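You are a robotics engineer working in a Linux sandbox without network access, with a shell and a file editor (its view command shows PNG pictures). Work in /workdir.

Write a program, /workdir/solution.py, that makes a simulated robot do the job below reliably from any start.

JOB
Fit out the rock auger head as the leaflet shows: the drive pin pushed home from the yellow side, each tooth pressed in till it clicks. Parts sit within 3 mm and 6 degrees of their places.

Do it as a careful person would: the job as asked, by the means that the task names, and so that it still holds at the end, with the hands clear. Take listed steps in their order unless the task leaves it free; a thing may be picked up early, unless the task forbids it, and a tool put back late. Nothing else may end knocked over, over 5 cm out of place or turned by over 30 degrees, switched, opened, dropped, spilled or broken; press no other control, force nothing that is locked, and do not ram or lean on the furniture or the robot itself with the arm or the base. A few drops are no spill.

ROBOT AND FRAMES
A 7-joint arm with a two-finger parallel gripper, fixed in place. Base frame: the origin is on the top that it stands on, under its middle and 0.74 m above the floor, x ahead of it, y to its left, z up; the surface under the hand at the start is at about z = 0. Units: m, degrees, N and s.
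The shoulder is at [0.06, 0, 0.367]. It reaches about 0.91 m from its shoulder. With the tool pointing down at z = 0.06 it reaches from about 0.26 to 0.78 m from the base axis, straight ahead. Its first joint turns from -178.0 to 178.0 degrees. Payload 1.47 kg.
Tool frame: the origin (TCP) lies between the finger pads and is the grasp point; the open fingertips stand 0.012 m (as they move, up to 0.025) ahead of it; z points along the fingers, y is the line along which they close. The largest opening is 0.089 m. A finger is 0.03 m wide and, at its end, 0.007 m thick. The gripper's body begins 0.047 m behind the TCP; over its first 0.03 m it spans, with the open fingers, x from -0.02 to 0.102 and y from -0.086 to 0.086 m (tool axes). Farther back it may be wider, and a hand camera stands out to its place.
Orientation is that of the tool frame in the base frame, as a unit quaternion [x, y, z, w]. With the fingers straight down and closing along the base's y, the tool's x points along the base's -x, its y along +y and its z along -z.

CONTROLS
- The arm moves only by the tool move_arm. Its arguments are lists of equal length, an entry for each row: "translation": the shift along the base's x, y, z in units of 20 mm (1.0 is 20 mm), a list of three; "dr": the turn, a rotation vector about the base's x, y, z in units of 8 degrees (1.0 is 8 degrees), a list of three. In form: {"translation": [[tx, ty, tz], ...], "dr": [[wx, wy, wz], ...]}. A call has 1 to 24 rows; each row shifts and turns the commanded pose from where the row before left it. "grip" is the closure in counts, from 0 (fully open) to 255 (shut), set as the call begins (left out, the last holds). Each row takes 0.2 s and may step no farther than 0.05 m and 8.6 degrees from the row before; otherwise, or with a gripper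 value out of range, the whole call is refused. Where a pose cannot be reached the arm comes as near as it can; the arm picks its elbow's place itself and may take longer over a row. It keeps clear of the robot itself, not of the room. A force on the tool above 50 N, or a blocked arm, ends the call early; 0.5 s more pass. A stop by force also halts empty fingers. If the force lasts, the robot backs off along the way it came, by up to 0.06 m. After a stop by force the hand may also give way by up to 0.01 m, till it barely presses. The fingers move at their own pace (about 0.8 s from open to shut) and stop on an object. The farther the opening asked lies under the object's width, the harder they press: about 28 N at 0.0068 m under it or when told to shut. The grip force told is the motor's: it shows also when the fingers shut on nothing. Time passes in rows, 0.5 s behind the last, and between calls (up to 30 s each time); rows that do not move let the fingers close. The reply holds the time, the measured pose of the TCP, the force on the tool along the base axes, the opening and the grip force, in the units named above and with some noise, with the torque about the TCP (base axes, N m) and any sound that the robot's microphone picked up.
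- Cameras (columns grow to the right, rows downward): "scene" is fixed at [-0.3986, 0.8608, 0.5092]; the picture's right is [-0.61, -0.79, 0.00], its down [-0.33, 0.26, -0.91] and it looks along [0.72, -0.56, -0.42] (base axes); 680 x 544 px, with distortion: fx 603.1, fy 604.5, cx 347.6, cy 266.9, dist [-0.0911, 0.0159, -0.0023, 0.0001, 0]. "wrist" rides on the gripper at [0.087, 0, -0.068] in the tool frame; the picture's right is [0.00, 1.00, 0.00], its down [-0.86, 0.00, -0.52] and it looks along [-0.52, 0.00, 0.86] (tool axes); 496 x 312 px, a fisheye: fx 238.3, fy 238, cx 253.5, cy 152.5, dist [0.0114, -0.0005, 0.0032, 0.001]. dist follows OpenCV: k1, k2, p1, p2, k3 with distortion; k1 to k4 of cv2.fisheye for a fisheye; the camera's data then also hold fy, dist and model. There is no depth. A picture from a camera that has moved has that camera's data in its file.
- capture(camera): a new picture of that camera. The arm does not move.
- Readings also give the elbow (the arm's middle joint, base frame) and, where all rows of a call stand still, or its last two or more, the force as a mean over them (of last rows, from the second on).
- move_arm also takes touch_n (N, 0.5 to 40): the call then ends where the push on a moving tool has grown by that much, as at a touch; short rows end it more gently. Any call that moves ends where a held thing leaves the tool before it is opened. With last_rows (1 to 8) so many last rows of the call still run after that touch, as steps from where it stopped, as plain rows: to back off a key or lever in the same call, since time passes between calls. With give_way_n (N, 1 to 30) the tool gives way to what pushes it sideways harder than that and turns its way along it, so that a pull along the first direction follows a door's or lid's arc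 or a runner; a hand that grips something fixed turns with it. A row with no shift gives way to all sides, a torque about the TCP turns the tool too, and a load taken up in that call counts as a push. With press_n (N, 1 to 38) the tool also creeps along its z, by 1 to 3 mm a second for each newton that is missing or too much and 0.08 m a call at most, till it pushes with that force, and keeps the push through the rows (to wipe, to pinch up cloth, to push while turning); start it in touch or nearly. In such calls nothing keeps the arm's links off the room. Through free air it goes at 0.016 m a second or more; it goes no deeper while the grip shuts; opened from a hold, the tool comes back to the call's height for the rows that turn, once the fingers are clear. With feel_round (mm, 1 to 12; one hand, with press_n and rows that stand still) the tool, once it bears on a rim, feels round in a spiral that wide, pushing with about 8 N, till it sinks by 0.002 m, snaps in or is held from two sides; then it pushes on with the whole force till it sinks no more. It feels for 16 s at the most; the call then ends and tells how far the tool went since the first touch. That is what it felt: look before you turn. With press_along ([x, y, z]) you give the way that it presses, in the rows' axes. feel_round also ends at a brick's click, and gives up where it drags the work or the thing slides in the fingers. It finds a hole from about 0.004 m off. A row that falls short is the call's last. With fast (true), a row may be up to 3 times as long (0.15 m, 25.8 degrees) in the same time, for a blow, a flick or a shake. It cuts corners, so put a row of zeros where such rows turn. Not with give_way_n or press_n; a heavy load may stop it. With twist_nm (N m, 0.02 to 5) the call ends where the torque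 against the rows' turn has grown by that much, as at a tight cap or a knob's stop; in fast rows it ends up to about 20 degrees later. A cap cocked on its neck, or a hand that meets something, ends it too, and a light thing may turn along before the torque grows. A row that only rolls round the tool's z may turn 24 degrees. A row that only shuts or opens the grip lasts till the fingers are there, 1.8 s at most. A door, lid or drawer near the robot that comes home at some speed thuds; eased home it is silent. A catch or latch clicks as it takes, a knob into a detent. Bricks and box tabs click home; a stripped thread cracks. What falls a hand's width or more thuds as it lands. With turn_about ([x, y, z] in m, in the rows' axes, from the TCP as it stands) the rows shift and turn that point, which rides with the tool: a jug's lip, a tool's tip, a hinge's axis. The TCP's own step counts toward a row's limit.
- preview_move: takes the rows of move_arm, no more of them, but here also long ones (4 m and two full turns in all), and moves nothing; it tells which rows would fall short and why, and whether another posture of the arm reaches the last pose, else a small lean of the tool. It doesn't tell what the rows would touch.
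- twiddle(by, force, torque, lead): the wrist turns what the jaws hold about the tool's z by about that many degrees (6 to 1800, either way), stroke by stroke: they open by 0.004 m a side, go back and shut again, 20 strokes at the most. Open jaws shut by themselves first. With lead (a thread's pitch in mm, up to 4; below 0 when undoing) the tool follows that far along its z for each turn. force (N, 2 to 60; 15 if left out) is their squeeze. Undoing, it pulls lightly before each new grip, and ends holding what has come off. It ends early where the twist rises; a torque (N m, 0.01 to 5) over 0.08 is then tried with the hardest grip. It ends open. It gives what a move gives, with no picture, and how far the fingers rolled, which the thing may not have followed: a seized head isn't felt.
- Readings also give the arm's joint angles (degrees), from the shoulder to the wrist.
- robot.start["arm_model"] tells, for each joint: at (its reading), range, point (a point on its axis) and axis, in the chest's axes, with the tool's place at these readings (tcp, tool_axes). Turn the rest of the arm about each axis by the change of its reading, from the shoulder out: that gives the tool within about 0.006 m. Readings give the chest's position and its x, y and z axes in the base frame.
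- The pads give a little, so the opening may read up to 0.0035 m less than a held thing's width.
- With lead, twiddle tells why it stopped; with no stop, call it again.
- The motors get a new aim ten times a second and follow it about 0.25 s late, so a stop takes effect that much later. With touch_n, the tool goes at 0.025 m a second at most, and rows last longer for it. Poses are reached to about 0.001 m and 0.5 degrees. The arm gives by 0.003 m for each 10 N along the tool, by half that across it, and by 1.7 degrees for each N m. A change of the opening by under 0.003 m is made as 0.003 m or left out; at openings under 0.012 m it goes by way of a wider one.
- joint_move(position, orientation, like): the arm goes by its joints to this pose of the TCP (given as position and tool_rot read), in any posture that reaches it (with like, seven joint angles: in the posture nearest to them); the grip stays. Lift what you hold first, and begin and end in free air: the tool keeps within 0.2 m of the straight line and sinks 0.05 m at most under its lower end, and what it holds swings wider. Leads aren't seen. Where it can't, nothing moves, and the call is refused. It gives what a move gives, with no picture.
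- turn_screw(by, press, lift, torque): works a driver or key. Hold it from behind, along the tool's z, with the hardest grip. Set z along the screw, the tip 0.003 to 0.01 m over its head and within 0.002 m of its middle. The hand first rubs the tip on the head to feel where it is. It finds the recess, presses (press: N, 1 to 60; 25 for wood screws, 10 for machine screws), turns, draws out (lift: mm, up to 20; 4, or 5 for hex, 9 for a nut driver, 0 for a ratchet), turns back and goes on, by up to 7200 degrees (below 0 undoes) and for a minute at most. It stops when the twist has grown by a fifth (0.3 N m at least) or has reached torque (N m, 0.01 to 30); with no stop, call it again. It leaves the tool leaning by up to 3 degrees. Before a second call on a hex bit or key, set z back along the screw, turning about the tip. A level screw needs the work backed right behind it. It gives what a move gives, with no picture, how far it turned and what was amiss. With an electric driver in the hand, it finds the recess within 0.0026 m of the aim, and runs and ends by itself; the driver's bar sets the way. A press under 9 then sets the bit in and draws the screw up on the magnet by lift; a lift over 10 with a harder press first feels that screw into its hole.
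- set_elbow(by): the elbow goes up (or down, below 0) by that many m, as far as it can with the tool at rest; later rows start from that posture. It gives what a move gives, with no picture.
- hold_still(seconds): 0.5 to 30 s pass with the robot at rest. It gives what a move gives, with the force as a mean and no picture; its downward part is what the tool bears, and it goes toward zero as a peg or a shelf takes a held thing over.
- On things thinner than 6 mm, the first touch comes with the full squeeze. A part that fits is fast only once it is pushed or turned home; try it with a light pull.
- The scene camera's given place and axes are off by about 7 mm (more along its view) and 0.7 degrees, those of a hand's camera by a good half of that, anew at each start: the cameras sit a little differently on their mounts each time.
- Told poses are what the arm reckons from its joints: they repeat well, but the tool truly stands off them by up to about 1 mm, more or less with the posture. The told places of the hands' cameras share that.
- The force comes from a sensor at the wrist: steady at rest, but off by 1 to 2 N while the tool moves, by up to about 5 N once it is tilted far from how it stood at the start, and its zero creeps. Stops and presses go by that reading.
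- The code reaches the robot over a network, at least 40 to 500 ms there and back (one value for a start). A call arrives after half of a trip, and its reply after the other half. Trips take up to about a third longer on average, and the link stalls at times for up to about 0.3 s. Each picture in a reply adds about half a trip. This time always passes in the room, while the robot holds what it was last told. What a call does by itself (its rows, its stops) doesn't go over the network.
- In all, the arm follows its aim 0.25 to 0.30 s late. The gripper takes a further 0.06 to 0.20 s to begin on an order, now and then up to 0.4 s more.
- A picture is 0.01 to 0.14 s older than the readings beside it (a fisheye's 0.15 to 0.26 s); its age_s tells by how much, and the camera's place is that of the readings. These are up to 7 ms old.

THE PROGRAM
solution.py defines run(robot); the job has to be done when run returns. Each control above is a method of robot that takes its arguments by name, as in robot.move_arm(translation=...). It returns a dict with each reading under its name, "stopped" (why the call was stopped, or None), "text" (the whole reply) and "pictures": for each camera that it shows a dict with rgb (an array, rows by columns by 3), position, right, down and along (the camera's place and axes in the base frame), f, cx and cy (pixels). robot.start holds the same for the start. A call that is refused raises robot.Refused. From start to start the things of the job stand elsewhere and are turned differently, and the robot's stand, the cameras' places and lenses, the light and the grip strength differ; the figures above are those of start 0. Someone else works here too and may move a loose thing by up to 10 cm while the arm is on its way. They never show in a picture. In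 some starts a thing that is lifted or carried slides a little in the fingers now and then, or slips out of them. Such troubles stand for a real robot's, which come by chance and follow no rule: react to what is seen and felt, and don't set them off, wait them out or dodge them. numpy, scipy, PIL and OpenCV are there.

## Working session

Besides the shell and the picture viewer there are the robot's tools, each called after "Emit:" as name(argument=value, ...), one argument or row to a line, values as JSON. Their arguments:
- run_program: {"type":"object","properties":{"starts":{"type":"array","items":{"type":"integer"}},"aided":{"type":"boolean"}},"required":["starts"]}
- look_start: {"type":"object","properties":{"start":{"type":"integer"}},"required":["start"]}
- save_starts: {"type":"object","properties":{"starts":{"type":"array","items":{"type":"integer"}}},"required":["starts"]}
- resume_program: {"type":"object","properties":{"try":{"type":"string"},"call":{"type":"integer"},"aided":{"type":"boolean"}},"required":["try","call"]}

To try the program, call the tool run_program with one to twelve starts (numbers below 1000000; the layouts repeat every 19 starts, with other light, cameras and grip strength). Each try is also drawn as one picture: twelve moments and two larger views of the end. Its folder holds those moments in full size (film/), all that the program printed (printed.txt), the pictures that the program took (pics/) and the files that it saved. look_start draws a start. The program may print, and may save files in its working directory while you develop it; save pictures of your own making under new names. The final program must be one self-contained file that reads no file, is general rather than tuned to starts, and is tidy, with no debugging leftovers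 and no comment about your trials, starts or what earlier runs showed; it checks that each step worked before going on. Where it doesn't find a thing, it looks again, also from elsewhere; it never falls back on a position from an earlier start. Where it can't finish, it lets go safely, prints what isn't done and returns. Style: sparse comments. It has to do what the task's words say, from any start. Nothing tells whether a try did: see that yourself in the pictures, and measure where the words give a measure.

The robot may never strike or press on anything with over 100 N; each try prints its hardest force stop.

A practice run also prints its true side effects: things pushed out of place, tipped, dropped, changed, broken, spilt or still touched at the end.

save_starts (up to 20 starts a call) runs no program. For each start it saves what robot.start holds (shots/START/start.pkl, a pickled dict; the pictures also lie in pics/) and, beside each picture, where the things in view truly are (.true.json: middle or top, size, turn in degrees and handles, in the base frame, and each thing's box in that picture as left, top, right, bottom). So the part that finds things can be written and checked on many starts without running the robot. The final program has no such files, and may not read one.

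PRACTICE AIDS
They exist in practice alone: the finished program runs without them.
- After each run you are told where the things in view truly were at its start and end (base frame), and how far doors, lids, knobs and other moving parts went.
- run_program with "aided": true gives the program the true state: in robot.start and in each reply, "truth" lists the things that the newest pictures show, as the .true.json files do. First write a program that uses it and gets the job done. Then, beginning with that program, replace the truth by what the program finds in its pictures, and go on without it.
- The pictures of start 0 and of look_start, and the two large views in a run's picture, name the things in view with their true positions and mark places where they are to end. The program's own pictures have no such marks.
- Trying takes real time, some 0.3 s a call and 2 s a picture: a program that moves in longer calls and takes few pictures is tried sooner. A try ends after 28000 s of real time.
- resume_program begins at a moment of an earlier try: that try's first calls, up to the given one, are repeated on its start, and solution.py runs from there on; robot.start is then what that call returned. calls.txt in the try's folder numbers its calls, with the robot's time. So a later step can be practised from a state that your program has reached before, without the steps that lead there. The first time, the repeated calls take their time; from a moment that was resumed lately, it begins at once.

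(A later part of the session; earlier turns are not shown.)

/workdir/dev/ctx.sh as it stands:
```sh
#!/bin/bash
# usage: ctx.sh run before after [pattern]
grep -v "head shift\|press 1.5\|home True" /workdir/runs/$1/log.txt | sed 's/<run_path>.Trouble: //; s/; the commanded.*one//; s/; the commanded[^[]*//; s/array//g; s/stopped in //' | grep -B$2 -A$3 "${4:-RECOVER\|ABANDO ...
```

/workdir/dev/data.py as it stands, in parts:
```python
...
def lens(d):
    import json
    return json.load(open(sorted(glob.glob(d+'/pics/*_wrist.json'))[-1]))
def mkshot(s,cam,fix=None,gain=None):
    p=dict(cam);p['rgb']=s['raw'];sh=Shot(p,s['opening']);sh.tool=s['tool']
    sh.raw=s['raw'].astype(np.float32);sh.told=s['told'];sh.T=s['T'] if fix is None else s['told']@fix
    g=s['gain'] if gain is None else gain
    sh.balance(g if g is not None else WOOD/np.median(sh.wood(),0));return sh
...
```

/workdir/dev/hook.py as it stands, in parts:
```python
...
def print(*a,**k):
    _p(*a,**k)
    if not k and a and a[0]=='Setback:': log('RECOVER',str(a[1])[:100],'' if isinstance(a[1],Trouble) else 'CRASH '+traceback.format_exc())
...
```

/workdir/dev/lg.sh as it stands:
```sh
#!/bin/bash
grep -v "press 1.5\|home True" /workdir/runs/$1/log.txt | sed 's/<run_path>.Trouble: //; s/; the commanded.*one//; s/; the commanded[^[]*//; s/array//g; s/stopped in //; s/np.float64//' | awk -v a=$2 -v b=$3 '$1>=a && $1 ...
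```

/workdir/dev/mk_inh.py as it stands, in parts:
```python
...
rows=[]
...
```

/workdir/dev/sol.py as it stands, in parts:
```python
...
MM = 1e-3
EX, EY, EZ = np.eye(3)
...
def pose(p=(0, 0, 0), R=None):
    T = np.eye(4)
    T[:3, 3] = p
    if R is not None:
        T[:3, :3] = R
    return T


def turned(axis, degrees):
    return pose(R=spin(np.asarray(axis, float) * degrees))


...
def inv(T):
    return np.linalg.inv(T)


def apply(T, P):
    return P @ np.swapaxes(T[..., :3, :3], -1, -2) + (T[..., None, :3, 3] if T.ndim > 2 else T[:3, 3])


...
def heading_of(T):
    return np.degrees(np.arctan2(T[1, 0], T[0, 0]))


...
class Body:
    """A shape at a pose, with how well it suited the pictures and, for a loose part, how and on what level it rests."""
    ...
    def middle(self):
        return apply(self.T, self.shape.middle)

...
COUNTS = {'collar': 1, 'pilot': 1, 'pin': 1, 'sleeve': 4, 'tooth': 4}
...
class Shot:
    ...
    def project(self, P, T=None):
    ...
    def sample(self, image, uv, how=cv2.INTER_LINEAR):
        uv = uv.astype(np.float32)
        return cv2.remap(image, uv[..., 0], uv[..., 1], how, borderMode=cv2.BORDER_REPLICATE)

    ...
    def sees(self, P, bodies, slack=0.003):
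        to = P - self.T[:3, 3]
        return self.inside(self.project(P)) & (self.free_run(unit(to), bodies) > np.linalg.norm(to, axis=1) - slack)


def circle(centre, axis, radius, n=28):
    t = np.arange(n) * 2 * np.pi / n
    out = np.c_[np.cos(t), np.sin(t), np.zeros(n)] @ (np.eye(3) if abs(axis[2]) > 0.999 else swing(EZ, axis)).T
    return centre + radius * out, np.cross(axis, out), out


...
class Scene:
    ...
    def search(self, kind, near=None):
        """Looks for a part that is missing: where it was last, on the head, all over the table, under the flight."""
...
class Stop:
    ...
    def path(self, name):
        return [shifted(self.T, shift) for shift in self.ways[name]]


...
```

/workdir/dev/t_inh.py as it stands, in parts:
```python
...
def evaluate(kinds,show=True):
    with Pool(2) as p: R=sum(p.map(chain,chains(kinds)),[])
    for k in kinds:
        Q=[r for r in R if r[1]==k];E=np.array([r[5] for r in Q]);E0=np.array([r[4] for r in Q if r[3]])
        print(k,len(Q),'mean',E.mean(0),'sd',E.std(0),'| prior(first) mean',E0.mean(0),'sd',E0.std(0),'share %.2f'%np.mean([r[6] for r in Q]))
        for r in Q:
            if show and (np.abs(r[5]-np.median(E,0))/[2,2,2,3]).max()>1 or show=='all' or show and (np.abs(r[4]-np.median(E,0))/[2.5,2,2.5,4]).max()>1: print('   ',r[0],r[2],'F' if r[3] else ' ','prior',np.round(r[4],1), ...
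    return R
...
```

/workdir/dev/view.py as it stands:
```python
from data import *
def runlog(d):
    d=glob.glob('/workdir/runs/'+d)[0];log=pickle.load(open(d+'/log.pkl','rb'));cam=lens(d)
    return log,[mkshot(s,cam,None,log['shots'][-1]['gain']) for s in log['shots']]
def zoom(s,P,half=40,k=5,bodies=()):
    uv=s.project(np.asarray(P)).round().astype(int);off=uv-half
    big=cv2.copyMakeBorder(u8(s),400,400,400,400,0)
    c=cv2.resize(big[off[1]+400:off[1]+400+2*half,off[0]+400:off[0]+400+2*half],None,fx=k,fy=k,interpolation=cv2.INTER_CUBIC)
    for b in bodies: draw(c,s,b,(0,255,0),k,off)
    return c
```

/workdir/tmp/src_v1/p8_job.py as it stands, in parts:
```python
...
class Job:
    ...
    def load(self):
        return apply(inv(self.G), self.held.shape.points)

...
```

```bash
cd /workdir/dev; cp sol.py ../solution.py; echo == 1014; ./lg.sh 019_start1014 0 125; echo == 1020; ./lg.sh 019_start1020 0 260; echo; ./ctx.sh 019_start1020 6 3 "come down\|missed"; echo == 1023;  ./lg.sh 019_start1023 0 120; cat data.py
```

```text
== 1014
  28.1 SURVEY 11
  28.1 PICK collar [ 0.69 -0.09  0.01] lean 0t w56 cost 0.0
  48.0    looked #7 True 0.1mm 0.0deg  11
  61.1    in hand #8 [-0.4  0.  -0.2] [-0.   1.5  0. ] 0.83 44 w55.4
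  61.1 INSERT collar 0 cost 0.0 short 0
  71.0    in hand #9 [0.2 0.  0.3] [-0.  -1.3  0. ] 0.92 49 w55.4
  71.0    head shift [-0.19 -0.06  0.27]
  78.5    touch False p[-0.4 -0.3 -0.3] r[-0.2 -0.   0. ] F[-1. -1.  3.] w55.4
  84.4    standing collar #10 -1.3
  84.4 PICK pilot [ 0.22 -0.44  0.04] lean 0t w38 cost 0.1
  96.0    looked #11 False 0.5mm 90.0deg  10
  96.0 PICK pilot [ 0.22 -0.44  0.04] lean 0t w38 cost 0.1
 103.2    looked #12 False 0.3mm 90.1deg  10
 103.2 PICK pilot [ 0.22 -0.44  0.04] lean 0t w38 cost 0.1
 110.4    looked #13 False 0.2mm 89.8deg  10
 110.4 PICK pilot [ 0.22 -0.44  0.04] lean 0t w38 cost 0.1
 117.5    looked #14 False 0.5mm 90.1deg  10
 117.5 PICK pilot [ 0.22 -0.44  0.04] lean 0t w38 cost 0.1
 124.7    looked #15 False 0.2mm 89.9deg  10
 124.7 PICK pilot [ 0.22 -0.44  0.04] lean 0t w38 cost 0.1
== 1020
  28.8 SURVEY 11
  28.8 PICK collar [0.35 0.19 0.01] lean 0t w56 cost 0.3
  50.1    looked #7 True 0.2mm 0.0deg  11
  62.1    in hand #8 [-0.1  0.3  0.1] [ 0.   1.4 -0. ] 0.87 45 w55.4
  62.1 INSERT collar 0 cost 0.0 short 0
  71.4    in hand #9 [1.3 0.1 0. ] [-0. 24.  0.] 0.48 21 w56.2
  71.4 RECOVER the wear collar has slid in the fingers 
  72.7 INSERT collar 0 cost 0.2 short 0
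  75.5    in hand #10 [ 0.5 -0.1  0.4] [ 0.  0. -0.] 0.58 25 w56.2
  75.5    head shift [ 0.25 -0.11  0.29]
  78.2    touch True p[ 0.5  0.4 46. ] r[ 0.2 -0.1  0.3] F[ 0. -1. -2.] w56.2
  82.7    press 10  p[ 0.  -0.8 31.7] r[-1.1  0.2 -0.4] F[-0. -0.  8.] w56.2
  89.9    STOPPED row 5: it sank and bears again, or is held from two sides[0.24 0.54 0.15] 0.0562
  89.9    press 14 feel p[ 0.4 -1.5 30.4] r[-0.7  0.9  0.9] F[-0. -0.  0.] w56.2
  93.8    press 12  p[ 0.4 -1.3 30.2] r[-0.9  1.1  1.2] F[ 0. -1. 11.] w56.2
  95.8 RECOVER the wear collar did not go in 
  99.3 INSERT collar 0 cost 0.2 short 0
 100.9    in hand #11 [ 0.5  0.1 -0.5] [ 0.  11.4 -0. ] 0.50 22 w56.2
 100.9 RECOVER the wear collar has slid in the fingers 
 102.2 INSERT collar 0 cost 0.8 short 0
 112.0    in hand #12 [-0.4  0.1 -0.3] [ 0.  -0.2 -0. ] 0.67 30 w56.2
 112.0    head shift [-0.25  0.24  0.5 ]
 115.8    touch True p[ 0.1  1.  30.4] r[0.3 0.1 0.3] F[2. 1. 2.] w56.2
 119.6    press 10  p[ 0.1  1.  30.3] r[0.3 0.1 0.2] F[3. 0. 8.] w56.2
 130.9    STOPPED row 5: it sank and bears again, or is held from two sides[0.24 0.53 0.14] 0.0547
 130.9    press 14 feel p[ 0.9  1.5 25.1] r[ 0.7 -1.4  0. ] F[2. 1. 2.] w54.7
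 134.3    press 12  p[ 0.9  1.6 24.9] r[ 0.9 -1.4  0.2] F[ 3. -1. 10.] w54.4
 136.3 RECOVER the wear collar did not go in 
 140.0 ABANDON
 166.0 SEARCHED ('collar', ([0.42, 0.32, 0.03])) True #13 [(([0.42, 0.32, 0.01]), 0)]
 166.0 PICK collar [0.42 0.32 0.01] lean 0t w56 cost 0.2
 172.6    looked #14 True 0.6mm 0.0deg  11
 185.1    in hand #15 [-0.3  0.3 -0.1] [ 0.  1. -0.] 0.79 41 w55.4
 185.1 INSERT collar 0 cost 0.0 short 0
 193.0    in hand #16 [0.1 0.1 0.3] [ 0.   0.8 -0. ] 0.94 47 w55.4
 193.0    head shift [0.12 0.08 0.11]
 199.4    touch True p[-0.1  0.2 -0. ] r[ 0.   0.1 -0.1] F[-0. -0.  1.] w55.4
 204.2    standing collar #17 -1.0
 204.2 PICK pilot [0.28 0.76 0.04] lean 45t w38 cost 3.1
 212.5    looked #18 True 0.6mm 0.3deg  10
 224.0    in hand #19 [ 0.1  0.2 -0.1] [-0.   0.1  0. ] 0.77 46 w38.2
 224.0 INSERT pilot 1 cost 0.6 short 0
 235.5    in hand #20 [ 0.1  0.1 -0.5] [-0.  0.  0.] 1.00 60 w38.2
 235.5    head shift [0.4  0.17 0.73]
 238.1    touch True p[-0.3 -0.  34.6] r[0.1 0.2 0.2] F[ 2.  0. -3.] w38.2
 242.1    press 10  p[ 0.2 -0.5  2.5] r[-0.2 -0.1 -0. ] F[ 2.  0. -3.] w38.2
 248.9    standing pilot #21 2.1
 248.9    home False
 248.9 DRIVE pilot 1
 258.0    head shift [ 0.14 -0.21  0.32]

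 281.3    looked #23 True 1.6mm 0.6deg  9
 294.2    in hand #24 [0.3 0.1 0.3] [0. 0. 0.] 0.81 34 w9.7
 294.2 SETDOWN (([0.42, 0.32, 0.01]), np.float64(0.0))
 298.1    in hand #25 [0.  0.1 0.1] [0.  0.1 0. ] 0.79 33 w9.7
 300.1    STOPPED row 7: the held thing left the tool [0.42 0.34 0.09] 0.0
 300.1    touch (3, 0.004) True 64.3
 300.1 RECOVER the drive pin did not come down on the table 
 308.3 SEARCHED ('pin', ([0.42, 0.34, 0.11])) True #26 [(([0.54, 0.25, 0.01]), 86)]
 308.3 PICK pin [0.54 0.25 0.01] lean 78t w16 cost 0.2
 315.0    looked #27 True 1.9mm 1.9deg  9
--
 401.9    in hand #34 [0.  0.  0.1] [-0.   0.1 -0. ] 0.79 48 w33.8
 404.6    touch True p[ 0.4  0.3 26.2] r[ 0.  -0.1  0. ] F[ 0. -0. -0.] w33.8
 408.2    press 10  p[0.6 0.2 0.6] r[-0.1  0.1 -0. ] F[ 2. -1.  9.] w33.8
 415.0    standing sleeve #35 0.3
 415.0 PICK sleeve [0.21 0.33 0.02] lean 15t w34 cost 0.4
 422.6    looked #36 True 0.3mm 0.0deg  7
 432.8 RECOVER the wear sleeve was missed 
 442.9 SEARCHED ('sleeve', ([0.21, 0.33, 0.02])) True #37 [(([0.21, 0.42, 0.02]), 0), (([0.04, 0.33, 0.02]), 0), (([0.11, 0.37, 0.02]), 79)]
 442.9 PICK sleeve [0.04 0.33 0.02] lean 15s w34 cost 0.4
 452.1    looked #38 True 0.4mm 0.0deg  7
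== 1023
  33.1 SURVEY 11
  33.1 PICK collar [0.68 0.35 0.01] lean 0t w56 cost 0.4
  55.3    looked #7 True 1.0mm 0.0deg  11
  69.3    in hand #8 [-0.2  0.1  0.1] [-0.  -0.1  0. ] 0.80 44 w55.7
  69.3 INSERT collar 0 cost 0.0 short 0
  76.3    in hand #9 [-0.  -0.   0.2] [-0.  -0.3  0. ] 0.84 46 w55.7
  76.3    head shift [-0.02 -0.4   0.4 ]
  84.2    touch False p[-0.3  0.1 -1.3] r[0.1 0.2 0. ] F[-1.  1.  2.] w55.7
  89.5    standing collar #10 -1.0
  89.5 PICK pilot [0.41 0.38 0.04] lean 0t w38 cost 0.0
  97.6    looked #11 True 0.4mm 0.5deg  10
 111.4    in hand #12 [ 0.1  0.1 -0.4] [-0.  0.  0.] 0.86 82 w38.0
 111.4 INSERT pilot 1 cost 0.0 short 0
 116.7    in hand #13 [-0.1 -0.  -0.4] [-0.   0.6  0. ] 0.92 87 w38.0
 116.7    head shift [-0.32 -0.54  0.31]
import sys,pickle,glob,numpy as np,cv2
sys.path.insert(0,'/workdir/dev')
import geo
from sol import *
np.set_printoptions(precision=2,suppress=True,linewidth=200)
def rundir(L,pre=('006','007','008')):
    return [d for p in pre for d in glob.glob(f'/workdir/runs/{p}_start{L}')][0]
def lens(d):
    import json
    return json.load(open(sorted(glob.glob(d+'/pics/*_wrist.json'))[-1]))
def mkshot(s,cam,fix=None,gain=None):
    p=dict(cam);p['rgb']=s['raw'];sh=Shot(p,s['opening']);sh.tool=s['tool']
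    sh.raw=s['raw'].astype(np.float32);sh.told=s['told'];sh.T=s['T'] if fix is None else s['told']@fix
    g=s['gain'] if gain is None else gain
    sh.balance(g if g is not None else WOOD/np.median(sh.wood(),0));return sh
def survey(L):
    d=rundir(L);log=pickle.load(open(d+'/log.pkl','rb'));cam=lens(d)
    g=log['shots'][-1]['gain']
    return [mkshot(s,cam,log['fix'],g) for s in log['shots']],Body('head',log['head'])
KIND={'wear sleeve':'sleeve','wear collar':'collar','pilot point':'pilot','drive pin':'pin','bullet tooth':'tooth','leaflet':'leaflet'}
def truths(L):
    return [(KIND.get(t['name'],t['name']),np.array(t['centre']),t) for t in geo.truth(L)]
def u8(sh): return np.clip(sh.rgb,0,255).astype(np.uint8)
def draw(im,sh,body,col=(0,255,0),k=1,off=(0,0)):
    for p in body.shape.lofts:
        lo,hi=p.rings
        segs=[(r[i-1],r[i]) for r in (lo,hi) for i in range(len(lo))]+([] if p.round else list(zip(lo,hi)))
        for a,b in segs:
            uv=(sh.project(apply(body.T,np.linspace(a,b,2 if p.round else 8)))-off+.5)*k-.5
            cv2.polylines(im,[(uv*16).astype(np.int32)],False,col,1,cv2.LINE_AA,shift=4)
    return im
```

```bash
cd /workdir/dev; cat > t_a.py <<'E'
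from view import *
log,S=runlog('019_start1014')
ims=[]
for i in (11,12,13,14):
    b=[Body(k,T) for k,T in log['shots'][i]['bodies'] if k=='pilot'][0]
    ims.append(zoom(S[i],b.middle,60,3))
    print(i,heading_of(b.T),S[i].T[:3,3]-b.middle)
row1=np.hstack(ims)
log,S=runlog('019_start1020')
ims=[]
for i in (8,9,11,12):
    s=log['shots'][i];b=Body('collar',S[i].tool@inv(s['G']))
    ims.append(zoom(S[i],b.middle,90,2))
row2=np.hstack(ims)
ims=[]
for i in (8,9,11,12):
    s=log['shots'][i];b=Body('collar',S[i].tool@inv(s['G']))
    ims.append(zoom(S[i],b.middle,90,2,[b]))
row3=np.hstack(ims)
cv2.imwrite('/workdir/tmp/a.png',np.vstack([row1,row2,row3])[...,::-1])
E
python t_a.py; ls ../runs/018_start1023/pics | grep png | head -16;  ls ../runs/018_start1020/pics | grep png | head -16; ls ../runs/018_start1023/film
```

```text
11 -123.94157792831344 [0.05 0.07 0.16]
12 -33.96513783744709 [ 0.07 -0.05  0.16]
13 56.14716495021046 [0.05 0.07 0.16]
14 145.96667546419806 [ 0.07 -0.05  0.16]
000_scene.png
000_wrist.png
005_wrist.png
008_wrist.png
012_wrist.png
016_wrist.png
020_wrist.png
023_wrist.png
027_wrist.png
035_wrist.png
042_wrist.png
047_wrist.png
080_wrist.png
083_wrist.png
087_wrist.png
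094_wrist.png
000_scene.png
000_wrist.png
003_wrist.png
007_wrist.png
010_wrist.png
014_wrist.png
017_wrist.png
021_wrist.png
026_wrist.png
035_wrist.png
042_wrist.png
048_wrist.png
077_wrist.png
082_wrist.png
085_wrist.png
089_wrist.png
00_0s.png
01_49s.png
02_77s.png
03_110s.png
04_158s.png
05_206s.png
06_293s.png
07_367s.png
08_514s.png
09_708s.png
10_787s.png
11_894s.png
```

View /workdir/tmp/a.png

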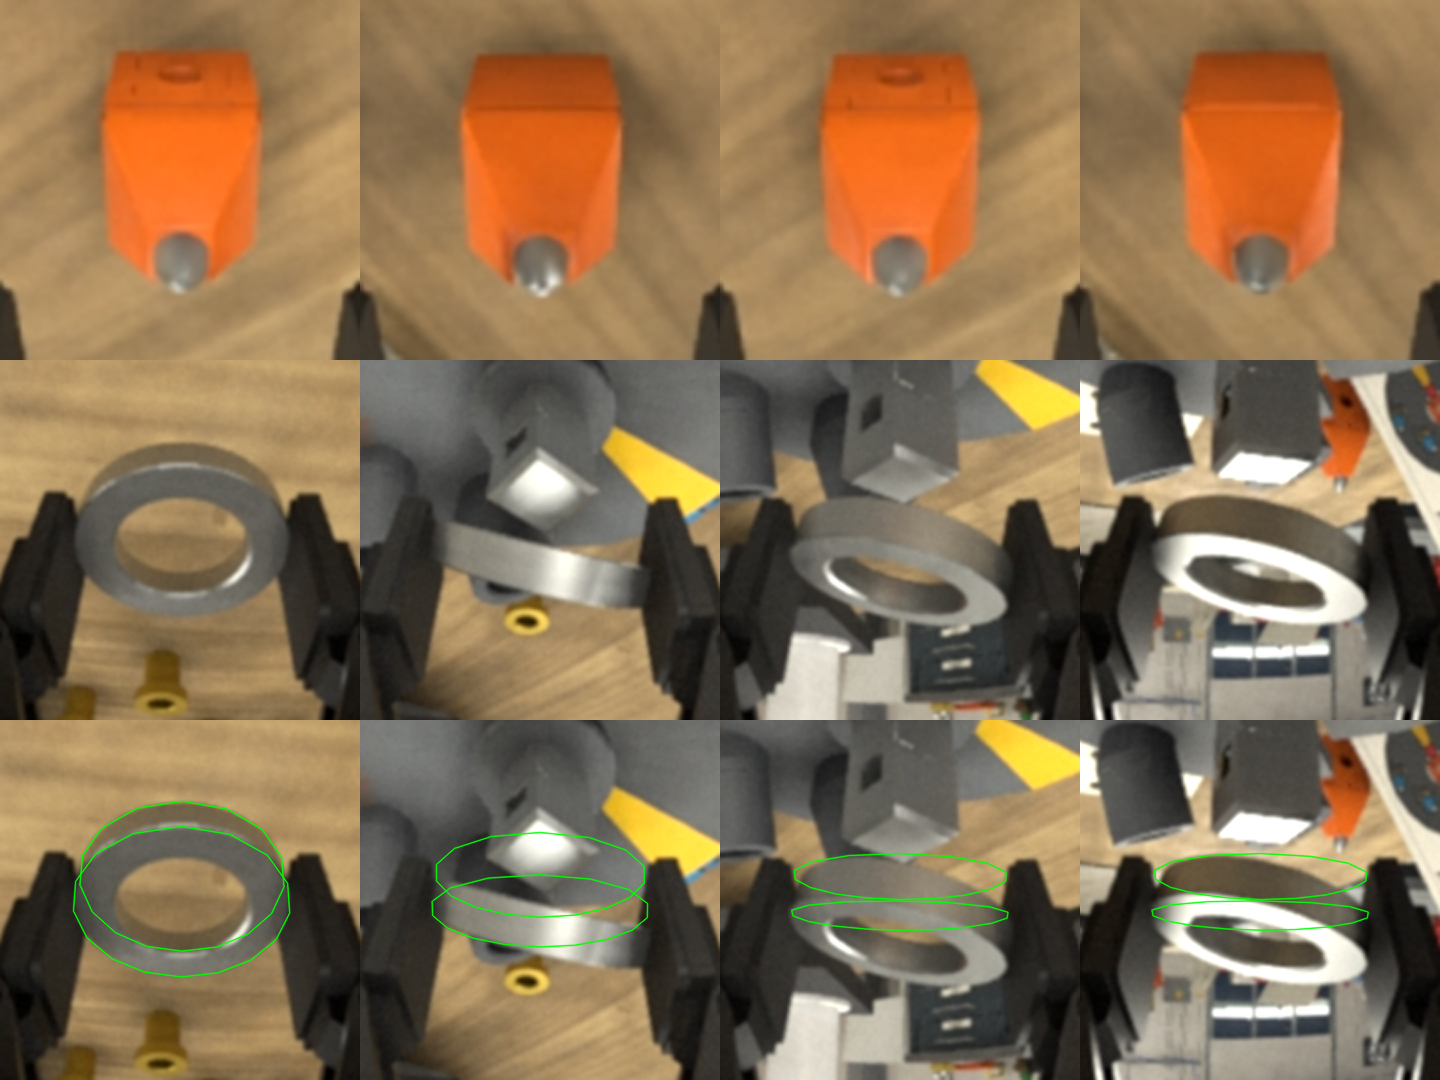

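```bash
cd /workdir; python - <<'E'
import cv2,numpy as np
a='runs/018_start1023/';b='runs/018_start1020/'
r1=np.hstack([cv2.imread(a+'pics/%s_wrist.png'%n) for n in ('042','047','083')])
r2=np.hstack([cv2.imread(b+'pics/%s_wrist.png'%n) for n in ('042','048','077')])
import glob
f=[a+'film/02_77s.png',a+'film/03_110s.png',sorted(glob.glob(b+'film/02*'))[0]]
print([cv2.imread(x).shape for x in f],f)
im=[cv2.imread(x) for x in f]
r3=np.hstack([cv2.resize(x,(496,397)) for x in im])
cv2.imwrite('tmp/a.png',np.vstack([r1,r2,r3]))
E
```

```text
[(400, 640, 3), (400, 640, 3), (400, 640, 3)] ['runs/018_start1023/film/02_77s.png', 'runs/018_start1023/film/03_110s.png', 'runs/018_start1020/film/02_94s.png']
```

View /workdir/tmp/a.png

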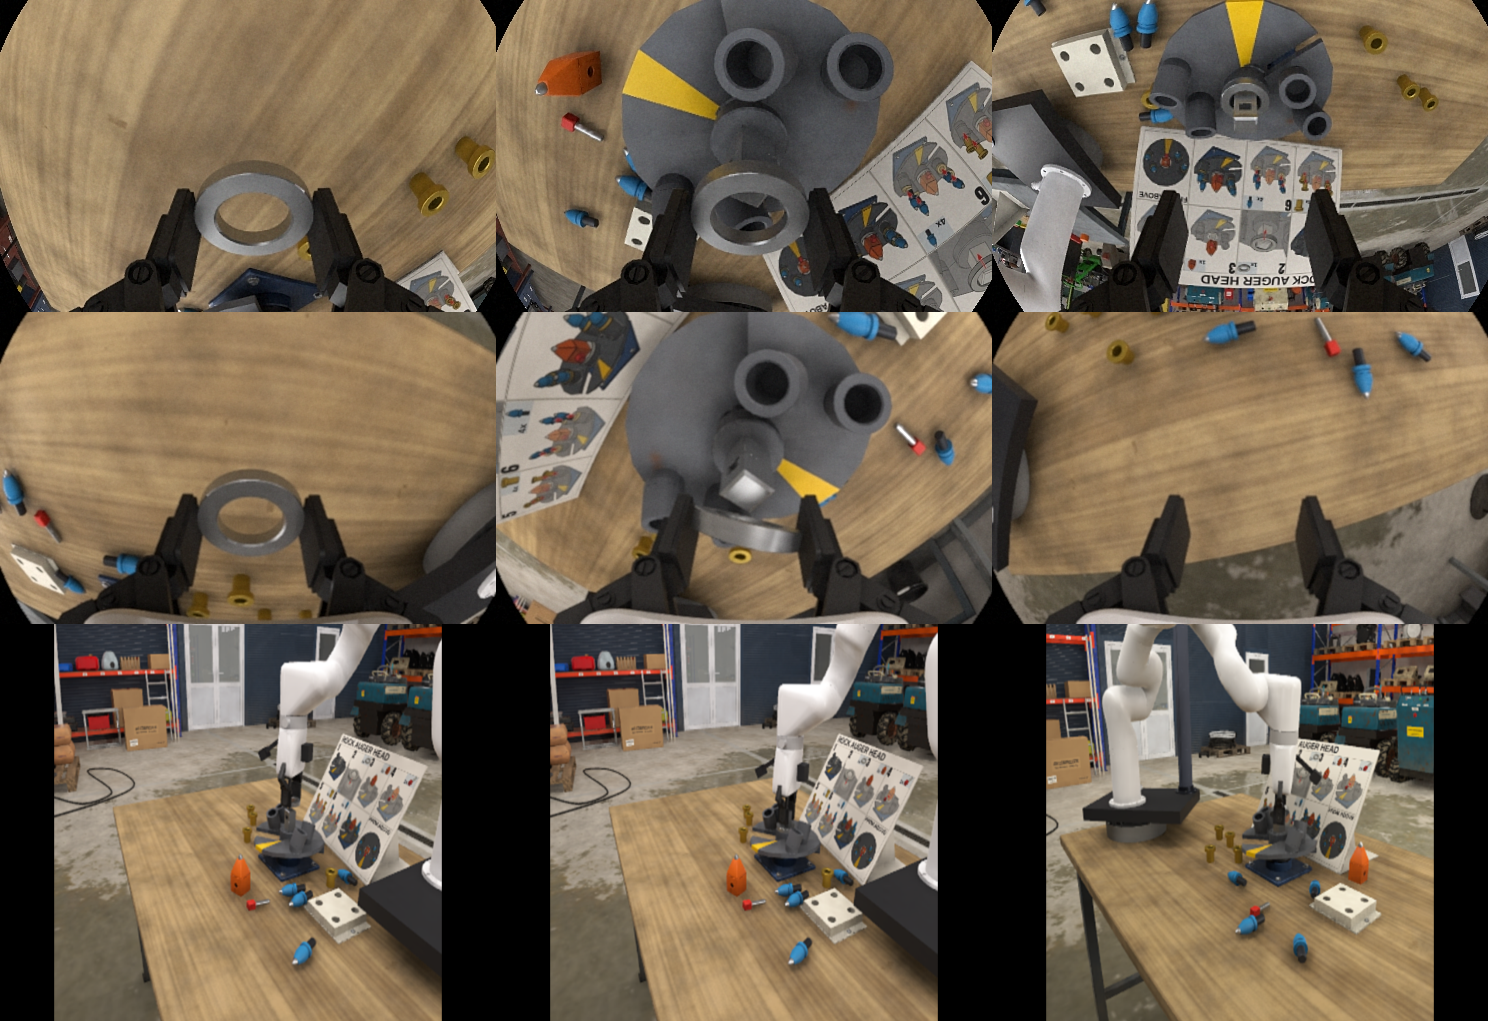

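```bash
cd /workdir/dev; cat mk_inh.py; cat t_inh.py; ls -d ../runs/*/log.pkl | sed 's/.*runs.//; s/.log.pkl//' | tr '\n' ' '; nproc; python - <<'E'
import glob,re,collections,numpy as np
D=collections.defaultdict(list)
for f in sorted(glob.glob('/workdir/runs/01[4-9]*/log.txt')):
    kind=None
    for l in open(f):
        m=re.search(r'PICK (\w+)',l)
        if m: kind=m.group(1)
        m=re.search(r'in hand #(\d+) (.*) (\d\.\d\d) (\d+) w([\d.]+)',l)
        if m: D[kind].append((float(m.group(3)),int(m.group(4)),f.split('/')[-2],m.group(1),m.group(2),m.group(5)))
for k,v in D.items():
    s=np.array([x[0] for x in v]);print(k,len(v),np.percentile(s,[1,5,25,50,90]))
    for x in sorted(v)[:9]: print('    ',x)
E
```

```text
from view import *
import os
rows=[]
for d in sorted(glob.glob('/workdir/runs/01[3-9]_*')+glob.glob('/workdir/runs/02*')):
    if not os.path.exists(d+'/log.pkl'): continue
    log,S=runlog(os.path.basename(d));last=None
    for i,s in enumerate(log['shots']):
        if 'G' not in s: continue
        kind=s['held'][0];T=s['tool']@inv(s['G']);m=apply(T,SHAPES[kind].middle)
        tr=[t for t in s['truth'] or [] if KIND.get(t['name'])==kind and np.linalg.norm(np.array(t['centre'])-m)<0.02]
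        if not tr: continue
        first=not(last is not None and np.allclose(last,s['G0']));last=s['G']
        rows.append(dict(run=os.path.basename(d),i=i,kind=kind,truth=tr[0],first=first,G0=s['G0'],G=s['G'],cam=lens(d),s={k:s[k] for k in ('raw','opening','tool','told','T','gain','bodies')}))
pickle.dump(rows,open('inh.pkl','wb'));print(len(rows))
from view import *
import sol,time
from multiprocessing import Pool
rows=pickle.load(open('inh.pkl','rb'))
def name(G): return '%d%s'%(5*round(angle(-G[:3,2],EZ)/5),'ts'[int(G[2,0]<-1e-6)])
def errs(r,G):
    T=r['s']['tool']@inv(G);e=(apply(T,SHAPES[r['kind']].middle)-r['truth']['centre'])@r['s']['tool'][:3,:3]*1e3
    return np.r_[e,angle(T[:3,2],EZ)-r['truth']['tilt']]
def chain(ch):
    out=[];G=None
    for r in ch:
        G0=r['G0'] if r['first'] else G
        sh=mkshot(r['s'],r['cam']);part=Body(r['kind'],sh.tool@inv(G0))
        sol.fit_held(part,sh,[Body(k,T) for k,T in r['s']['bodies']])
        G=inv(part.T)@sh.tool;out.append((r['run'][2:]+'#%d'%r['i'],r['kind'],name(ch[0]['G0']),r['first'],errs(r,G0),errs(r,G),part.share,G))
    return out
def chains(kinds):
    C=[]
    for r in rows:
        if r['kind'] not in kinds: continue
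        if r['first'] or not C: C.append([])
        C[-1].append(r)
    return C
def evaluate(kinds,show=True):
    with Pool(2) as p: R=sum(p.map(chain,chains(kinds)),[])
    for k in kinds:
        Q=[r for r in R if r[1]==k];E=np.array([r[5] for r in Q]);E0=np.array([r[4] for r in Q if r[3]])
        print(k,len(Q),'mean',E.mean(0),'sd',E.std(0),'| prior(first) mean',E0.mean(0),'sd',E0.std(0),'share %.2f'%np.mean([r[6] for r in Q]))
        for r in Q:
            if show and (np.abs(r[5]-np.median(E,0))/[2,2,2,3]).max()>1 or show=='all' or show and (np.abs(r[4]-np.median(E,0))/[2.5,2,2.5,4]).max()>1: print('   ',r[0],r[2],'F' if r[3] else ' ','prior',np.round(r[4],1),'fit',np.round(r[5],1),'%.2f'%r[6])
    return R
if __name__=='__main__': evaluate(sys.argv[1:] or list(COUNTS))
006_start0 006_start13 007_start1 007_start10 007_start11 007_start16 007_start17 007_start2 007_start3 007_start4 007_start9 008_start12 008_start14 008_start15 008_start18 008_start5 008_start6 008_start7 008_start8 009_start15 012_start15 013_start0 013_start1 013_start2 013_start3 014_start1 014_start2 014_start4 014_start5 014_start6 014_start7 015_start0 015_start10 015_start11 015_start3 015_start8 015_start9 016_start12 016_start13 016_start14 016_start15 016_start16 016_start17 016_start18 017_start190 017_start210 017_start230 017_start250 017_start270 017_start290 017_start310 017_start330 017_start350 017_start370 017_start390 017_start410 019_start1014 019_start1015 019_start1020 019_start1023 2
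collar 80 [0.3053 0.4685 0.7475 0.815  0.94  ]
     (0.25, 13, '014_start2', '9', '[0. 0. 0.] [-0. -0.  0.]', '55.4')
     (0.32, 17, '014_start5', '9', '[-0.   0.1 -0.2] [-0.  -0.4 -0. ]', '56.1')
     (0.37, 22, '014_start6', '9', '[-0.  -0.2 -0. ] [ 0.  -0.5  0. ]', '55.6')
     (0.44, 28, '014_start2', '10', '[-1.2  0.2 -0.4] [  0.  -10.5   0. ]', '55.4')
     (0.47, 27, '014_start1', '9', '[-2.  -0.1  2. ] [ 0.  -1.1  0. ]', '56.1')
     (0.48, 21, '019_start1020', '9', '[1.3 0.1 0. ] [-0. 24.  0.]', '56.2')
     (0.49, 26, '014_start4', '9', '[-0.4 -0.1  0.2] [-0.  0.  0.]', '56.1')
     (0.49, 29, '014_start7', '9', '[-0.4 -0.2  0.2] [-0.   0.3  0. ]', '56.1')
     (0.5, 22, '019_start1020', '11', '[ 0.5  0.1 -0.5] [ 0.  11.4 -0. ]', '56.2')
pilot 77 [0.6504 0.728  0.8    0.85   0.96  ]
     (0.62, 63, '017_start370', '14', '[1.7 0.  2.3] [0.  0.3 0. ]', '38.0')
     (0.66, 65, '017_start370', '13', '[-0.2 -0.  -0.3] [-0.  -0.5 -0. ]', '38.0')
     (0.67, 67, '016_start12', '12', '[-0.1  0.1 -0.3] [ 0.  -0.2 -0. ]', '38.0')
     (0.72, 72, '014_start5', '17', '[ 0.   0.1 -0. ] [ 0.  -0.1 -0. ]', '38.1')
     (0.73, 74, '015_start11', '13', '[ 0.1 -0.   0.3] [-0.1 -1.2  0. ]', '37.9')
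     (0.74, 70, '015_start10', '15', '[0.5 0.1 0.8] [ 0.  -0.9 -0. ]', '38.1')
     (0.76, 64, '016_start18', '13', '[ 0.   0.1 -0.2] [-0.   0.3  0. ]', '38.0')
     (0.77, 46, '019_start1020', '19', '[ 0.1  0.2 -0.1] [-0.   0.1  0. ]', '38.2')
     (0.77, 63, '015_start8', '29', '[ 0.5 -0.1  0.2] [ 0.   1.2 -0. ]', '38.0')
pin 83 [0.11  0.308 0.575 0.69  0.838]
     (0.11, 5, '015_start11', '43', '[0. 0. 0.] [0. 0. 0.]', '16.1')
     (0.11, 5, '015_start11', '44', '[ 0.  0. -0.] [-0.  0.  0.]', '16.1')
     (0.13, 6, '015_start11', '42', '[ 0. -0. -0.] [-0.  0.  0.]', '16.1')
     (0.26, 11, '014_start7', '17', '[ 0. -0.  0.] [ 0. -0.  0.]', '15.9')
     (0.3, 14, '017_start290', '19', '[-0.4 -0.2 -0.4] [0.  0.1 0. ]', '16.0')
     (0.38, 17, '017_start350', '16', '[-0.3 -0.2 -0.3] [0.  0.1 0. ]', '16.0')
     (0.42, 19, '015_start11', '20', '[0.  0.2 0.1] [-0.   0.1 -0. ]', '16.1')
     (0.44, 19, '016_start13', '21', '[-0.4  0.1 -0.5] [-0.  0. -0.]', '16.1')
     (0.44, 20, '017_start210', '16', '[-0.2  0.4 -0.2] [-0.  -0.1 -0. ]', '15.9')
sleeve 279 [0.4556 0.599  0.73   0.8    0.89  ]
     (0.31, 16, '016_start17', '49', '[0.1 0.  0.1] [ 0.  -0.1  0. ]', '34.0')
     (0.39, 20, '017_start390', '35', '[0.2 0.  0.3] [ 0.  -0.1  0. ]', '33.6')
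     (0.44, 27, '016_start17', '38', '[0.4 0.1 0.5] [ 0.  -0.1  0. ]', '34.0')
     (0.46, 38, '019_start1020', '40', '[0.5 0.3 0.5] [ 0. -0. -0.]', '33.5')
     (0.47, 24, '016_start17', '42', '[ 0.2 -0.   0.3] [-0.  -0.2 -0. ]', '33.6')
     (0.5, 29, '016_start17', '46', '[ 1.5 -0.   1.4] [ 0.  -0.4 -0. ]', '24.0')
     (0.51, 26, '016_start17', '59', '[ 0.1 -0.1  0.3] [-0.  -0.2 -0. ]', '33.6')
     (0.53, 33, '016_start17', '39', '[-0.  0. -0.] [-0.   0.1 -0. ]', '34.0')
     (0.53, 41, '017_start210', '34', '[0.1 0.1 0.2] [ 0.   0.1 -0. ]', '33.5')
tooth 373 [0.2672 0.346  0.5    0.59   0.79  ]
     (0.13, 11, '016_start12', '42', '[-0. -0. -0.] [-0.  0.  0.]', '27.2')
     (0.25, 19, '015_start10', '163', '[-0.4  0.1 -0.4] [0.  0.6 0. ]', '25.9')
     (0.26, 7, '017_start350', '58', '[ 0.4 -0.   0.5] [ 0.  -0.1 -0. ]', '16.0')
     (0.26, 18, '017_start290', '40', '[-0.2  0.1 -0.2] [ 0.  -0.2  0. ]', '26.0')
     (0.27, 20, '016_start16', '41', '[-0.3 -0.1 -0.2] [-0.   0.9 -0. ]', '25.9')
     (0.28, 20, '017_start370', '50', '[-0.3 -0.1 -0.2] [-0.   0.9 -0. ]', '26.0')
     (0.28, 26, '019_start1015', '69', '[ 0.1 -0.1  0.2] [ 0.  -0.1 -0. ]', '26.1')
     (0.3, 18, '014_start4', '64', '[ 0. -0. -0.] [-0. -0.  0.]', '26.0')
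     (0.3, 21, '017_start250', '45', '[-0.5  0.  -0.5] [0.  1.1 0. ]', '26.0')
```

```bash
cd /workdir/dev; python mk_inh.py; cat > t_b.py <<'E'
from t_inh import *
R=evaluate(['collar'],False)
for r in sorted(R,key=lambda r:r[6])[:24]: print(r[0],r[3],np.round(r[4],1),np.round(r[5],1),'%.2f'%r[6])
print([ (r['run'],r['i'],r['truth']['tilt']) for r in rows if r['kind']=='collar' and r['truth']['tilt']>4])
print(rows[0]['truth'])
E
time python t_b.py
```

```text
955
collar 90 mean [ 0.2   0.07  0.4  -4.43] sd [ 0.72  0.47  1.79 26.6 ] | prior(first) mean [ 0.29  0.06 -0.13 -3.84] sd [ 0.62  0.41  0.32 26.55] share 0.82
9_start1020#11 False [  2.7  -0.2   8.9 -13.1] [  2.7  -0.2   8.8 -13.1] 0.42
9_start1020#9 False [  0.8  -0.    7.1 -46. ] [  2.1   0.1   7.6 -24.8] 0.49
9_start1020#12 False [ 2.8  0.3  9.2 -9.4] [ 3.2  0.3  9.6 -9.8] 0.51
9_start1020#10 False [  1.    0.2   7.6 -21.3] [  1.5   0.1   7.9 -23.2] 0.56
4_start5#9 False [-0.4 -0.1  0.2  1.4] [-0.5 -0.1  0.2  1.3] 0.67
3_start2#9 False [  0.4   0.3   0.3 -26.6] [ 0.3  0.5  0.6 -1.9] 0.72
3_start1#8 True [ 1.5 -0.4  0.4  0.5] [ 1.1 -0.7  0.2  1. ] 0.72
5_start10#11 True [   1.3   -0.4   -0.5 -180. ] [   1.2   -0.1   -0.4 -179.1] 0.73
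3_start3#8 True [ 0.7 -0.1  0.4  0.1] [0.7 0.1 0.4 0.1] 0.74
4_start5#8 True [ 0.3  0.6 -0.1  0.1] [ 0.1  0.7 -0.1  1.4] 0.74
6_start15#9 False [-0.7  0.2 -1.  -0.9] [-0.4  0.1 -0.6 -0.5] 0.74
7_start350#9 False [ 0.6 -0.1  0.  -1.9] [ 0.8 -0.   0.3 -0.9] 0.74
4_start2#9 False [  0.7   0.   -0.1 -21.8] [ 0.7  0.1 -0.1 -3. ] 0.74
3_start3#11 True [-0.1  0.1  0.2  0.2] [-0.   0.3  0.4  0.1] 0.75
7_start350#8 True [ 0.2 -0.4 -0.5  0.1] [ 0.5 -0.5 -0.   1.5] 0.75
9_start1015#8 True [ 0.2 -1.1 -0.   0.4] [-0.3 -1.  -0.2  1.5] 0.75
7_start270#8 True [1.5 0.  0.2 0.1] [ 1.4 -0.   0.3  2.1] 0.75
4_start6#9 False [-0.5 -0.5  0.1  0.5] [-0.5 -0.6  0.2  0.4] 0.76
5_start3#8 True [0.7 0.3 0.3 0.2] [0.4 0.6 0.3 0.5] 0.76
5_start8#20 True [ 1.2 -0.3 -0.1  0. ] [ 0.6 -0.5 -0.4  1.6] 0.76
9_start1020#15 True [ 0.3 -0.  -0.2  0.2] [ 0.   0.3 -0.3  1. ] 0.77
4_start4#9 False [-0.8 -0.6  0.1  1.5] [-0.7 -0.7  0.3  0.2] 0.77
7_start230#17 True [0.7 0.4 0.3 0. ] [0.5 0.4 0.2 0.4] 0.77
4_start2#10 False [0.4 0.4 0.5 7.9] [ 0.1  0.4  0.4 -0.7] 0.78
[('013_start2', 9, 28), ('014_start2', 9, 24), ('014_start2', 10, 13), ('015_start10', 11, 180), ('015_start10', 12, 179), ('019_start1020', 9, 46), ('019_start1020', 10, 24), ('019_start1020', 11, 14), ('019_start1020', 12, 20)]
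{'name': 'wear collar', 'centre': [0.157, 0.406, 0.085], 'size': [0.056, 0.056, 0.01], 'yaw': -79.0, 'tilt': 0, 'foot_top_z': [0.08, 0.09]}
real	0m11.401s
user	0m20.867s
sys	0m0.376s
```

```bash
cd /workdir; for r in 013_start2 014_start2 019_start1020 018_start1020; do echo == $r; sed -n 28,42p runs/$r/calls.txt | tr '\n' ';'; echo; done; grep -h "in hand #9" runs/014_start2/log.txt runs/013_start2/log.txt; grep -c joint_move runs/01[6-9]*/calls.txt | tr '\n' ' '; echo; grep -h "slid in\|in hand.* [0-9][0-9]\.[0-9]* .*\] 0" runs/01[4-9]*/log.txt | head -0; grep -H "slid in" runs/01[4-9]*/log.txt | cut -c1-110
```

```text
== 013_start2
28 53.0 s preview_move;29 53.1 s capture;30 57.9 s move_arm;31 59.7 s move_arm;32 63.8 s move_arm;33 63.9 s capture;34 64.2 s preview_move;35 67.3 s move_arm;36 69.1 s joint_move;37 69.2 s preview_move;38 69.2 s capture;39 71.3 s move_arm;40 76.3 s move_arm;41 90.5 s move_arm;42 92.4 s move_arm;
== 014_start2
28 56.4 s joint_move;29 56.4 s preview_move;30 56.5 s capture;31 61.6 s move_arm;32 63.5 s move_arm;33 64.3 s move_arm;34 68.3 s move_arm;35 68.4 s capture;36 68.7 s preview_move;37 71.8 s move_arm;38 73.6 s joint_move;39 73.7 s preview_move;40 73.7 s capture;41 75.8 s move_arm;42 80.6 s move_arm;
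== 019_start1020
28 50.2 s preview_move;29 50.2 s capture;30 55.4 s move_arm;31 57.1 s move_arm;32 57.9 s move_arm;33 62.1 s move_arm;34 62.1 s capture;35 64.0 s preview_move;36 69.5 s move_arm;37 71.4 s joint_move;38 71.5 s preview_move;39 71.5 s capture;40 72.7 s move_arm;41 73.4 s preview_move;42 75.5 s move_arm;
== 018_start1020
28 50.2 s preview_move;29 50.3 s capture;30 55.5 s move_arm;31 57.2 s move_arm;32 58.0 s move_arm;33 62.1 s move_arm;34 62.2 s capture;35 64.3 s preview_move;36 69.7 s move_arm;37 71.6 s joint_move;38 71.7 s preview_move;39 71.8 s capture;40 74.3 s move_arm;41 79.0 s move_arm;42 88.3 s move_arm;
  73.6    in hand #9 [0. 0. 0.] [-0. -0.  0.] 0.25 13 w55.4
  69.1    in hand #9 [-0.  0.  0.] [-0.  0.  0.] 0.21 11 w55.4
runs/016_start12/calls.txt:9 runs/016_start13/calls.txt:8 runs/016_start14/calls.txt:7 runs/016_start15/calls.txt:8 runs/016_start16/calls.txt:5 runs/016_start17/calls.txt:12 runs/016_start18/calls.txt:6 runs/017_start190/calls.txt:15 runs/017_start210/calls.txt:7 runs/017_start230/calls.txt:9 runs/017_start250/calls.txt:10 runs/017_start270/calls.txt:18 runs/017_start290/calls.txt:11 runs/017_start310/calls.txt:15 runs/017_start330/calls.txt:7 runs/017_start350/calls.txt:10 runs/017_start370/calls.txt:10 runs/017_start390/calls.txt:12 runs/017_start410/calls.txt:13 runs/018_start1012/calls.txt:4 runs/018_start1013/calls.txt:12 runs/018_start1014/calls.txt:0 runs/018_start1015/calls.txt:12 runs/018_start1016/calls.txt:10 runs/018_start1017/calls.txt:15 runs/018_start1018/calls.txt:11 runs/018_start1019/calls.txt:11 runs/018_start1020/calls.txt:50 runs/018_start1021/calls.txt:6 runs/018_start1022/calls.txt:9 runs/018_start1023/calls.txt:10 runs/019_start1014/calls.txt:1 runs/019_start1015/calls.txt:8 runs/019_start1020/calls.txt:14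 runs/019_start1023/calls.txt:9 
runs/014_start2/log.txt:  94.2 RECOVER <run_path>.Trouble: the wear collar has slid in the fingers
runs/014_start4/log.txt: 439.8 RECOVER <run_path>.Trouble: the tooth has slid in the fingers
runs/014_start6/log.txt: 523.9 RECOVER <run_path>.Trouble: the tooth has slid in the fingers
runs/014_start7/log.txt: 593.5 RECOVER <run_path>.Trouble: the tooth has slid in the fingers
runs/017_start350/log.txt: 705.6 RECOVER <run_path>.Trouble: the tooth has slid in the fingers
runs/019_start1020/log.txt:  71.4 RECOVER the wear collar has slid in the fingers 
runs/019_start1020/log.txt: 100.9 RECOVER the wear collar has slid in the fingers 
```

```bash
cd /workdir/dev; cat > t_holes_data.py <<'E'
from view import *
import os
out=[]
for d in sorted(glob.glob('/workdir/runs/01[3-9]_*')+glob.glob('/workdir/runs/02*')):
    if not os.path.exists(d+'/log.pkl'): continue
    log=pickle.load(open(d+'/log.pkl','rb'));cam=lens(d);gain=log['shots'][-1]['gain']
    first=next(([Body(k,T) for k,T in s['bodies']] for s in log['shots'] if any(k=='pilot' for k,T in s['bodies'])),None)
    for i,s in enumerate(log['shots']):
        bodies=[Body(k,T) for k,T in s['bodies']];mode='loose';fix=None
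        if not any(b.kind in COUNTS for b in bodies) and first: bodies=first;fix=log['fix'];mode='survey'
        P=[b for b in bodies if b.kind=='pilot']
        if 'G' in s and s['held'][0]=='pilot': P=[Body('pilot',s['tool']@inv(s['G']))];mode='hand'
        if not P: continue
        p=P[0];tr=[t for t in s['truth'] or [] if t['name']=='pilot point' and np.linalg.norm(np.array(t['centre'])-p.middle)<0.005]
        if not tr or tr[0]['tilt']>10: continue
        if mode=='loose' and p.middle[2]>0.1: mode='seat'
        if mode=='seat' and any(b.kind=='pin' and b.middle[2]>0.1 for b in bodies): continue
        sh=mkshot(s,cam,fix,gain);others=[b for b in bodies if b is not p]
        for quarter in range(4):
            T=p.T@turned(EZ,90*quarter)@pose([0.019,0,0.022])
            hole,face=(apply(T,circle(np.zeros(3),EX,r,12)[0]) for r in (0.0025,0.011))
            to=sh.T[:3,3]-T[:3,3];pixels=0.011*sh.focal[0]*(to@T[:3,0])/(to@to)
            if pixels<2: continue
            seen=sh.sees(face,others)
            if seen.sum()>5 and sh.sees(hole,others).all():
                g=np.arange(-18,18.1,1.0)*MM;X=apply(T,np.stack([np.zeros((37,37)),*np.meshgrid(g,-g)],-1).reshape(-1,3))
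                patch=sh.sample(sh.rgb,sh.project(X).reshape(37,37,2));vis=sh.sees(X,others).reshape(37,37)
                label=abs(np.cos(np.radians(heading_of(T)-tr[0]['yaw'])))<0.5
                inner,outer=(sh.sample(sh.rgb,sh.project(Q[None]))[0] for Q in (hole,face[seen]));outer=np.median(outer,0)
                out.append(dict(run=os.path.basename(d),i=i,mode=mode,pixels=pixels,patch=patch,vis=vis,label=label,old=np.linalg.norm(inner-outer,axis=1).mean()/np.linalg.norm(outer)))
pickle.dump(out,open('holes.pkl','wb'));print(len(out))
for m in ('survey','loose','hand','seat'):
    for l in (0,1):
        v=np.array([o['old'] for o in out if o['mode']==m and o['label']==l and o['pixels']>3])
        if len(v): print(m,l,len(v),np.percentile(v,[0,2,10,50,90,98,100]))
E
time python t_holes_data.py
```

```text
504
survey 0 27 [0.01 0.01 0.02 0.03 0.04 0.05 0.06]
survey 1 50 [0.09 0.2  0.29 0.42 0.57 0.63 0.65]
loose 0 54 [0.01 0.01 0.02 0.02 0.04 0.05 0.09]
loose 1 95 [0.07 0.14 0.19 0.47 0.69 0.8  0.87]
hand 0 14 [0.01 0.01 0.01 0.02 0.04 0.04 0.04]
hand 1 61 [0.29 0.36 0.42 0.54 0.79 0.87 0.91]
seat 0 32 [0.01 0.01 0.02 0.02 0.04 0.04 0.05]
seat 1 93 [0.16 0.23 0.35 0.52 0.69 0.76 0.88]
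real	0m6.401s
user	0m5.980s
sys	0m0.437s
```

```bash
cd /workdir/dev; cat > t_holes.py <<'E'
import pickle,numpy as np,cv2
np.set_printoptions(precision=3,suppress=True,linewidth=200)
D=[o for o in pickle.load(open('holes.pkl','rb')) if o['pixels']>3]
r=np.hypot(*np.mgrid[-18:19,-18:19])
def rms(o,R=6.5):
    p=o['patch'];outer=np.median(p[(abs(r-11)<0.6)&o['vis']],0)
    return np.sqrt(np.mean(np.sum((p[(r<=R)&o['vis']]-outer)**2,1)))/np.linalg.norm(outer)
def sd(o,R=6.5):
    p=o['patch'][(r<=R)&o['vis']]
    return np.linalg.norm(p.std(0))/np.linalg.norm(p.mean(0))
def resid(o,R=7.5):
    m=(r<=R)&o['vis'];p=o['patch'][m];A=np.c_[np.argwhere(m),np.ones(m.sum())]
    return np.linalg.norm((p-A@np.linalg.lstsq(A,p,rcond=None)[0]).std(0))/np.linalg.norm(p.mean(0))
for name,f in (('old',lambda o:o['old']),('rms',rms),('rms5',lambda o:rms(o,5)),('sd',sd),('sd8',lambda o:sd(o,8)),('resid',resid),('resid9',lambda o:resid(o,9))):
    v=np.array([f(o) for o in D]);l=np.array([o['label'] for o in D])
    print(name,'plain',np.sort(v[~l])[[len(v[~l])//2,-5,-3,-2,-1]],'hole',np.sort(v[l])[[0,1,2,4,8,16,len(v[l])//2]])
H=sorted([o for o in D if o['label']],key=resid)[:16];P=sorted([o for o in D if not o['label']],key=lambda o:-resid(o))[:16]
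def tile(o):
    im=cv2.resize(np.clip(o['patch'],0,255).astype(np.uint8),(148,148),interpolation=cv2.INTER_CUBIC)
    cv2.putText(im,'%.3f p%.1f %s'%(resid(o),o['pixels'],o['mode'][:2]),(2,12),0,0.4,(255,255,255));return im
T=[tile(o) for o in H+P]
cv2.imwrite('/workdir/tmp/a.png',np.vstack([np.hstack(T[i:i+8]) for i in range(0,32,8)])[...,::-1])
E
python t_holes.py
```

```text
old plain [0.024 0.046 0.053 0.06  0.087] hole [0.075 0.086 0.099 0.153 0.175 0.204 0.499]
rms plain [0.038 0.076 0.08  0.083 0.084] hole [0.08  0.084 0.091 0.126 0.137 0.166 0.371]
rms5 plain [0.034 0.064 0.067 0.072 0.085] hole [0.082 0.095 0.095 0.14  0.163 0.202 0.445]
sd plain [0.035 0.069 0.071 0.073 0.075] hole [0.046 0.068 0.072 0.091 0.097 0.119 0.281]
sd8 plain [0.041 0.082 0.086 0.092 0.092] hole [0.049 0.073 0.074 0.097 0.104 0.125 0.279]
resid plain [0.014 0.034 0.035 0.045 0.046] hole [0.036 0.043 0.05  0.071 0.083 0.107 0.25 ]
resid9 plain [0.016 0.044 0.045 0.046 0.056] hole [0.04  0.044 0.054 0.076 0.085 0.111 0.241]
```

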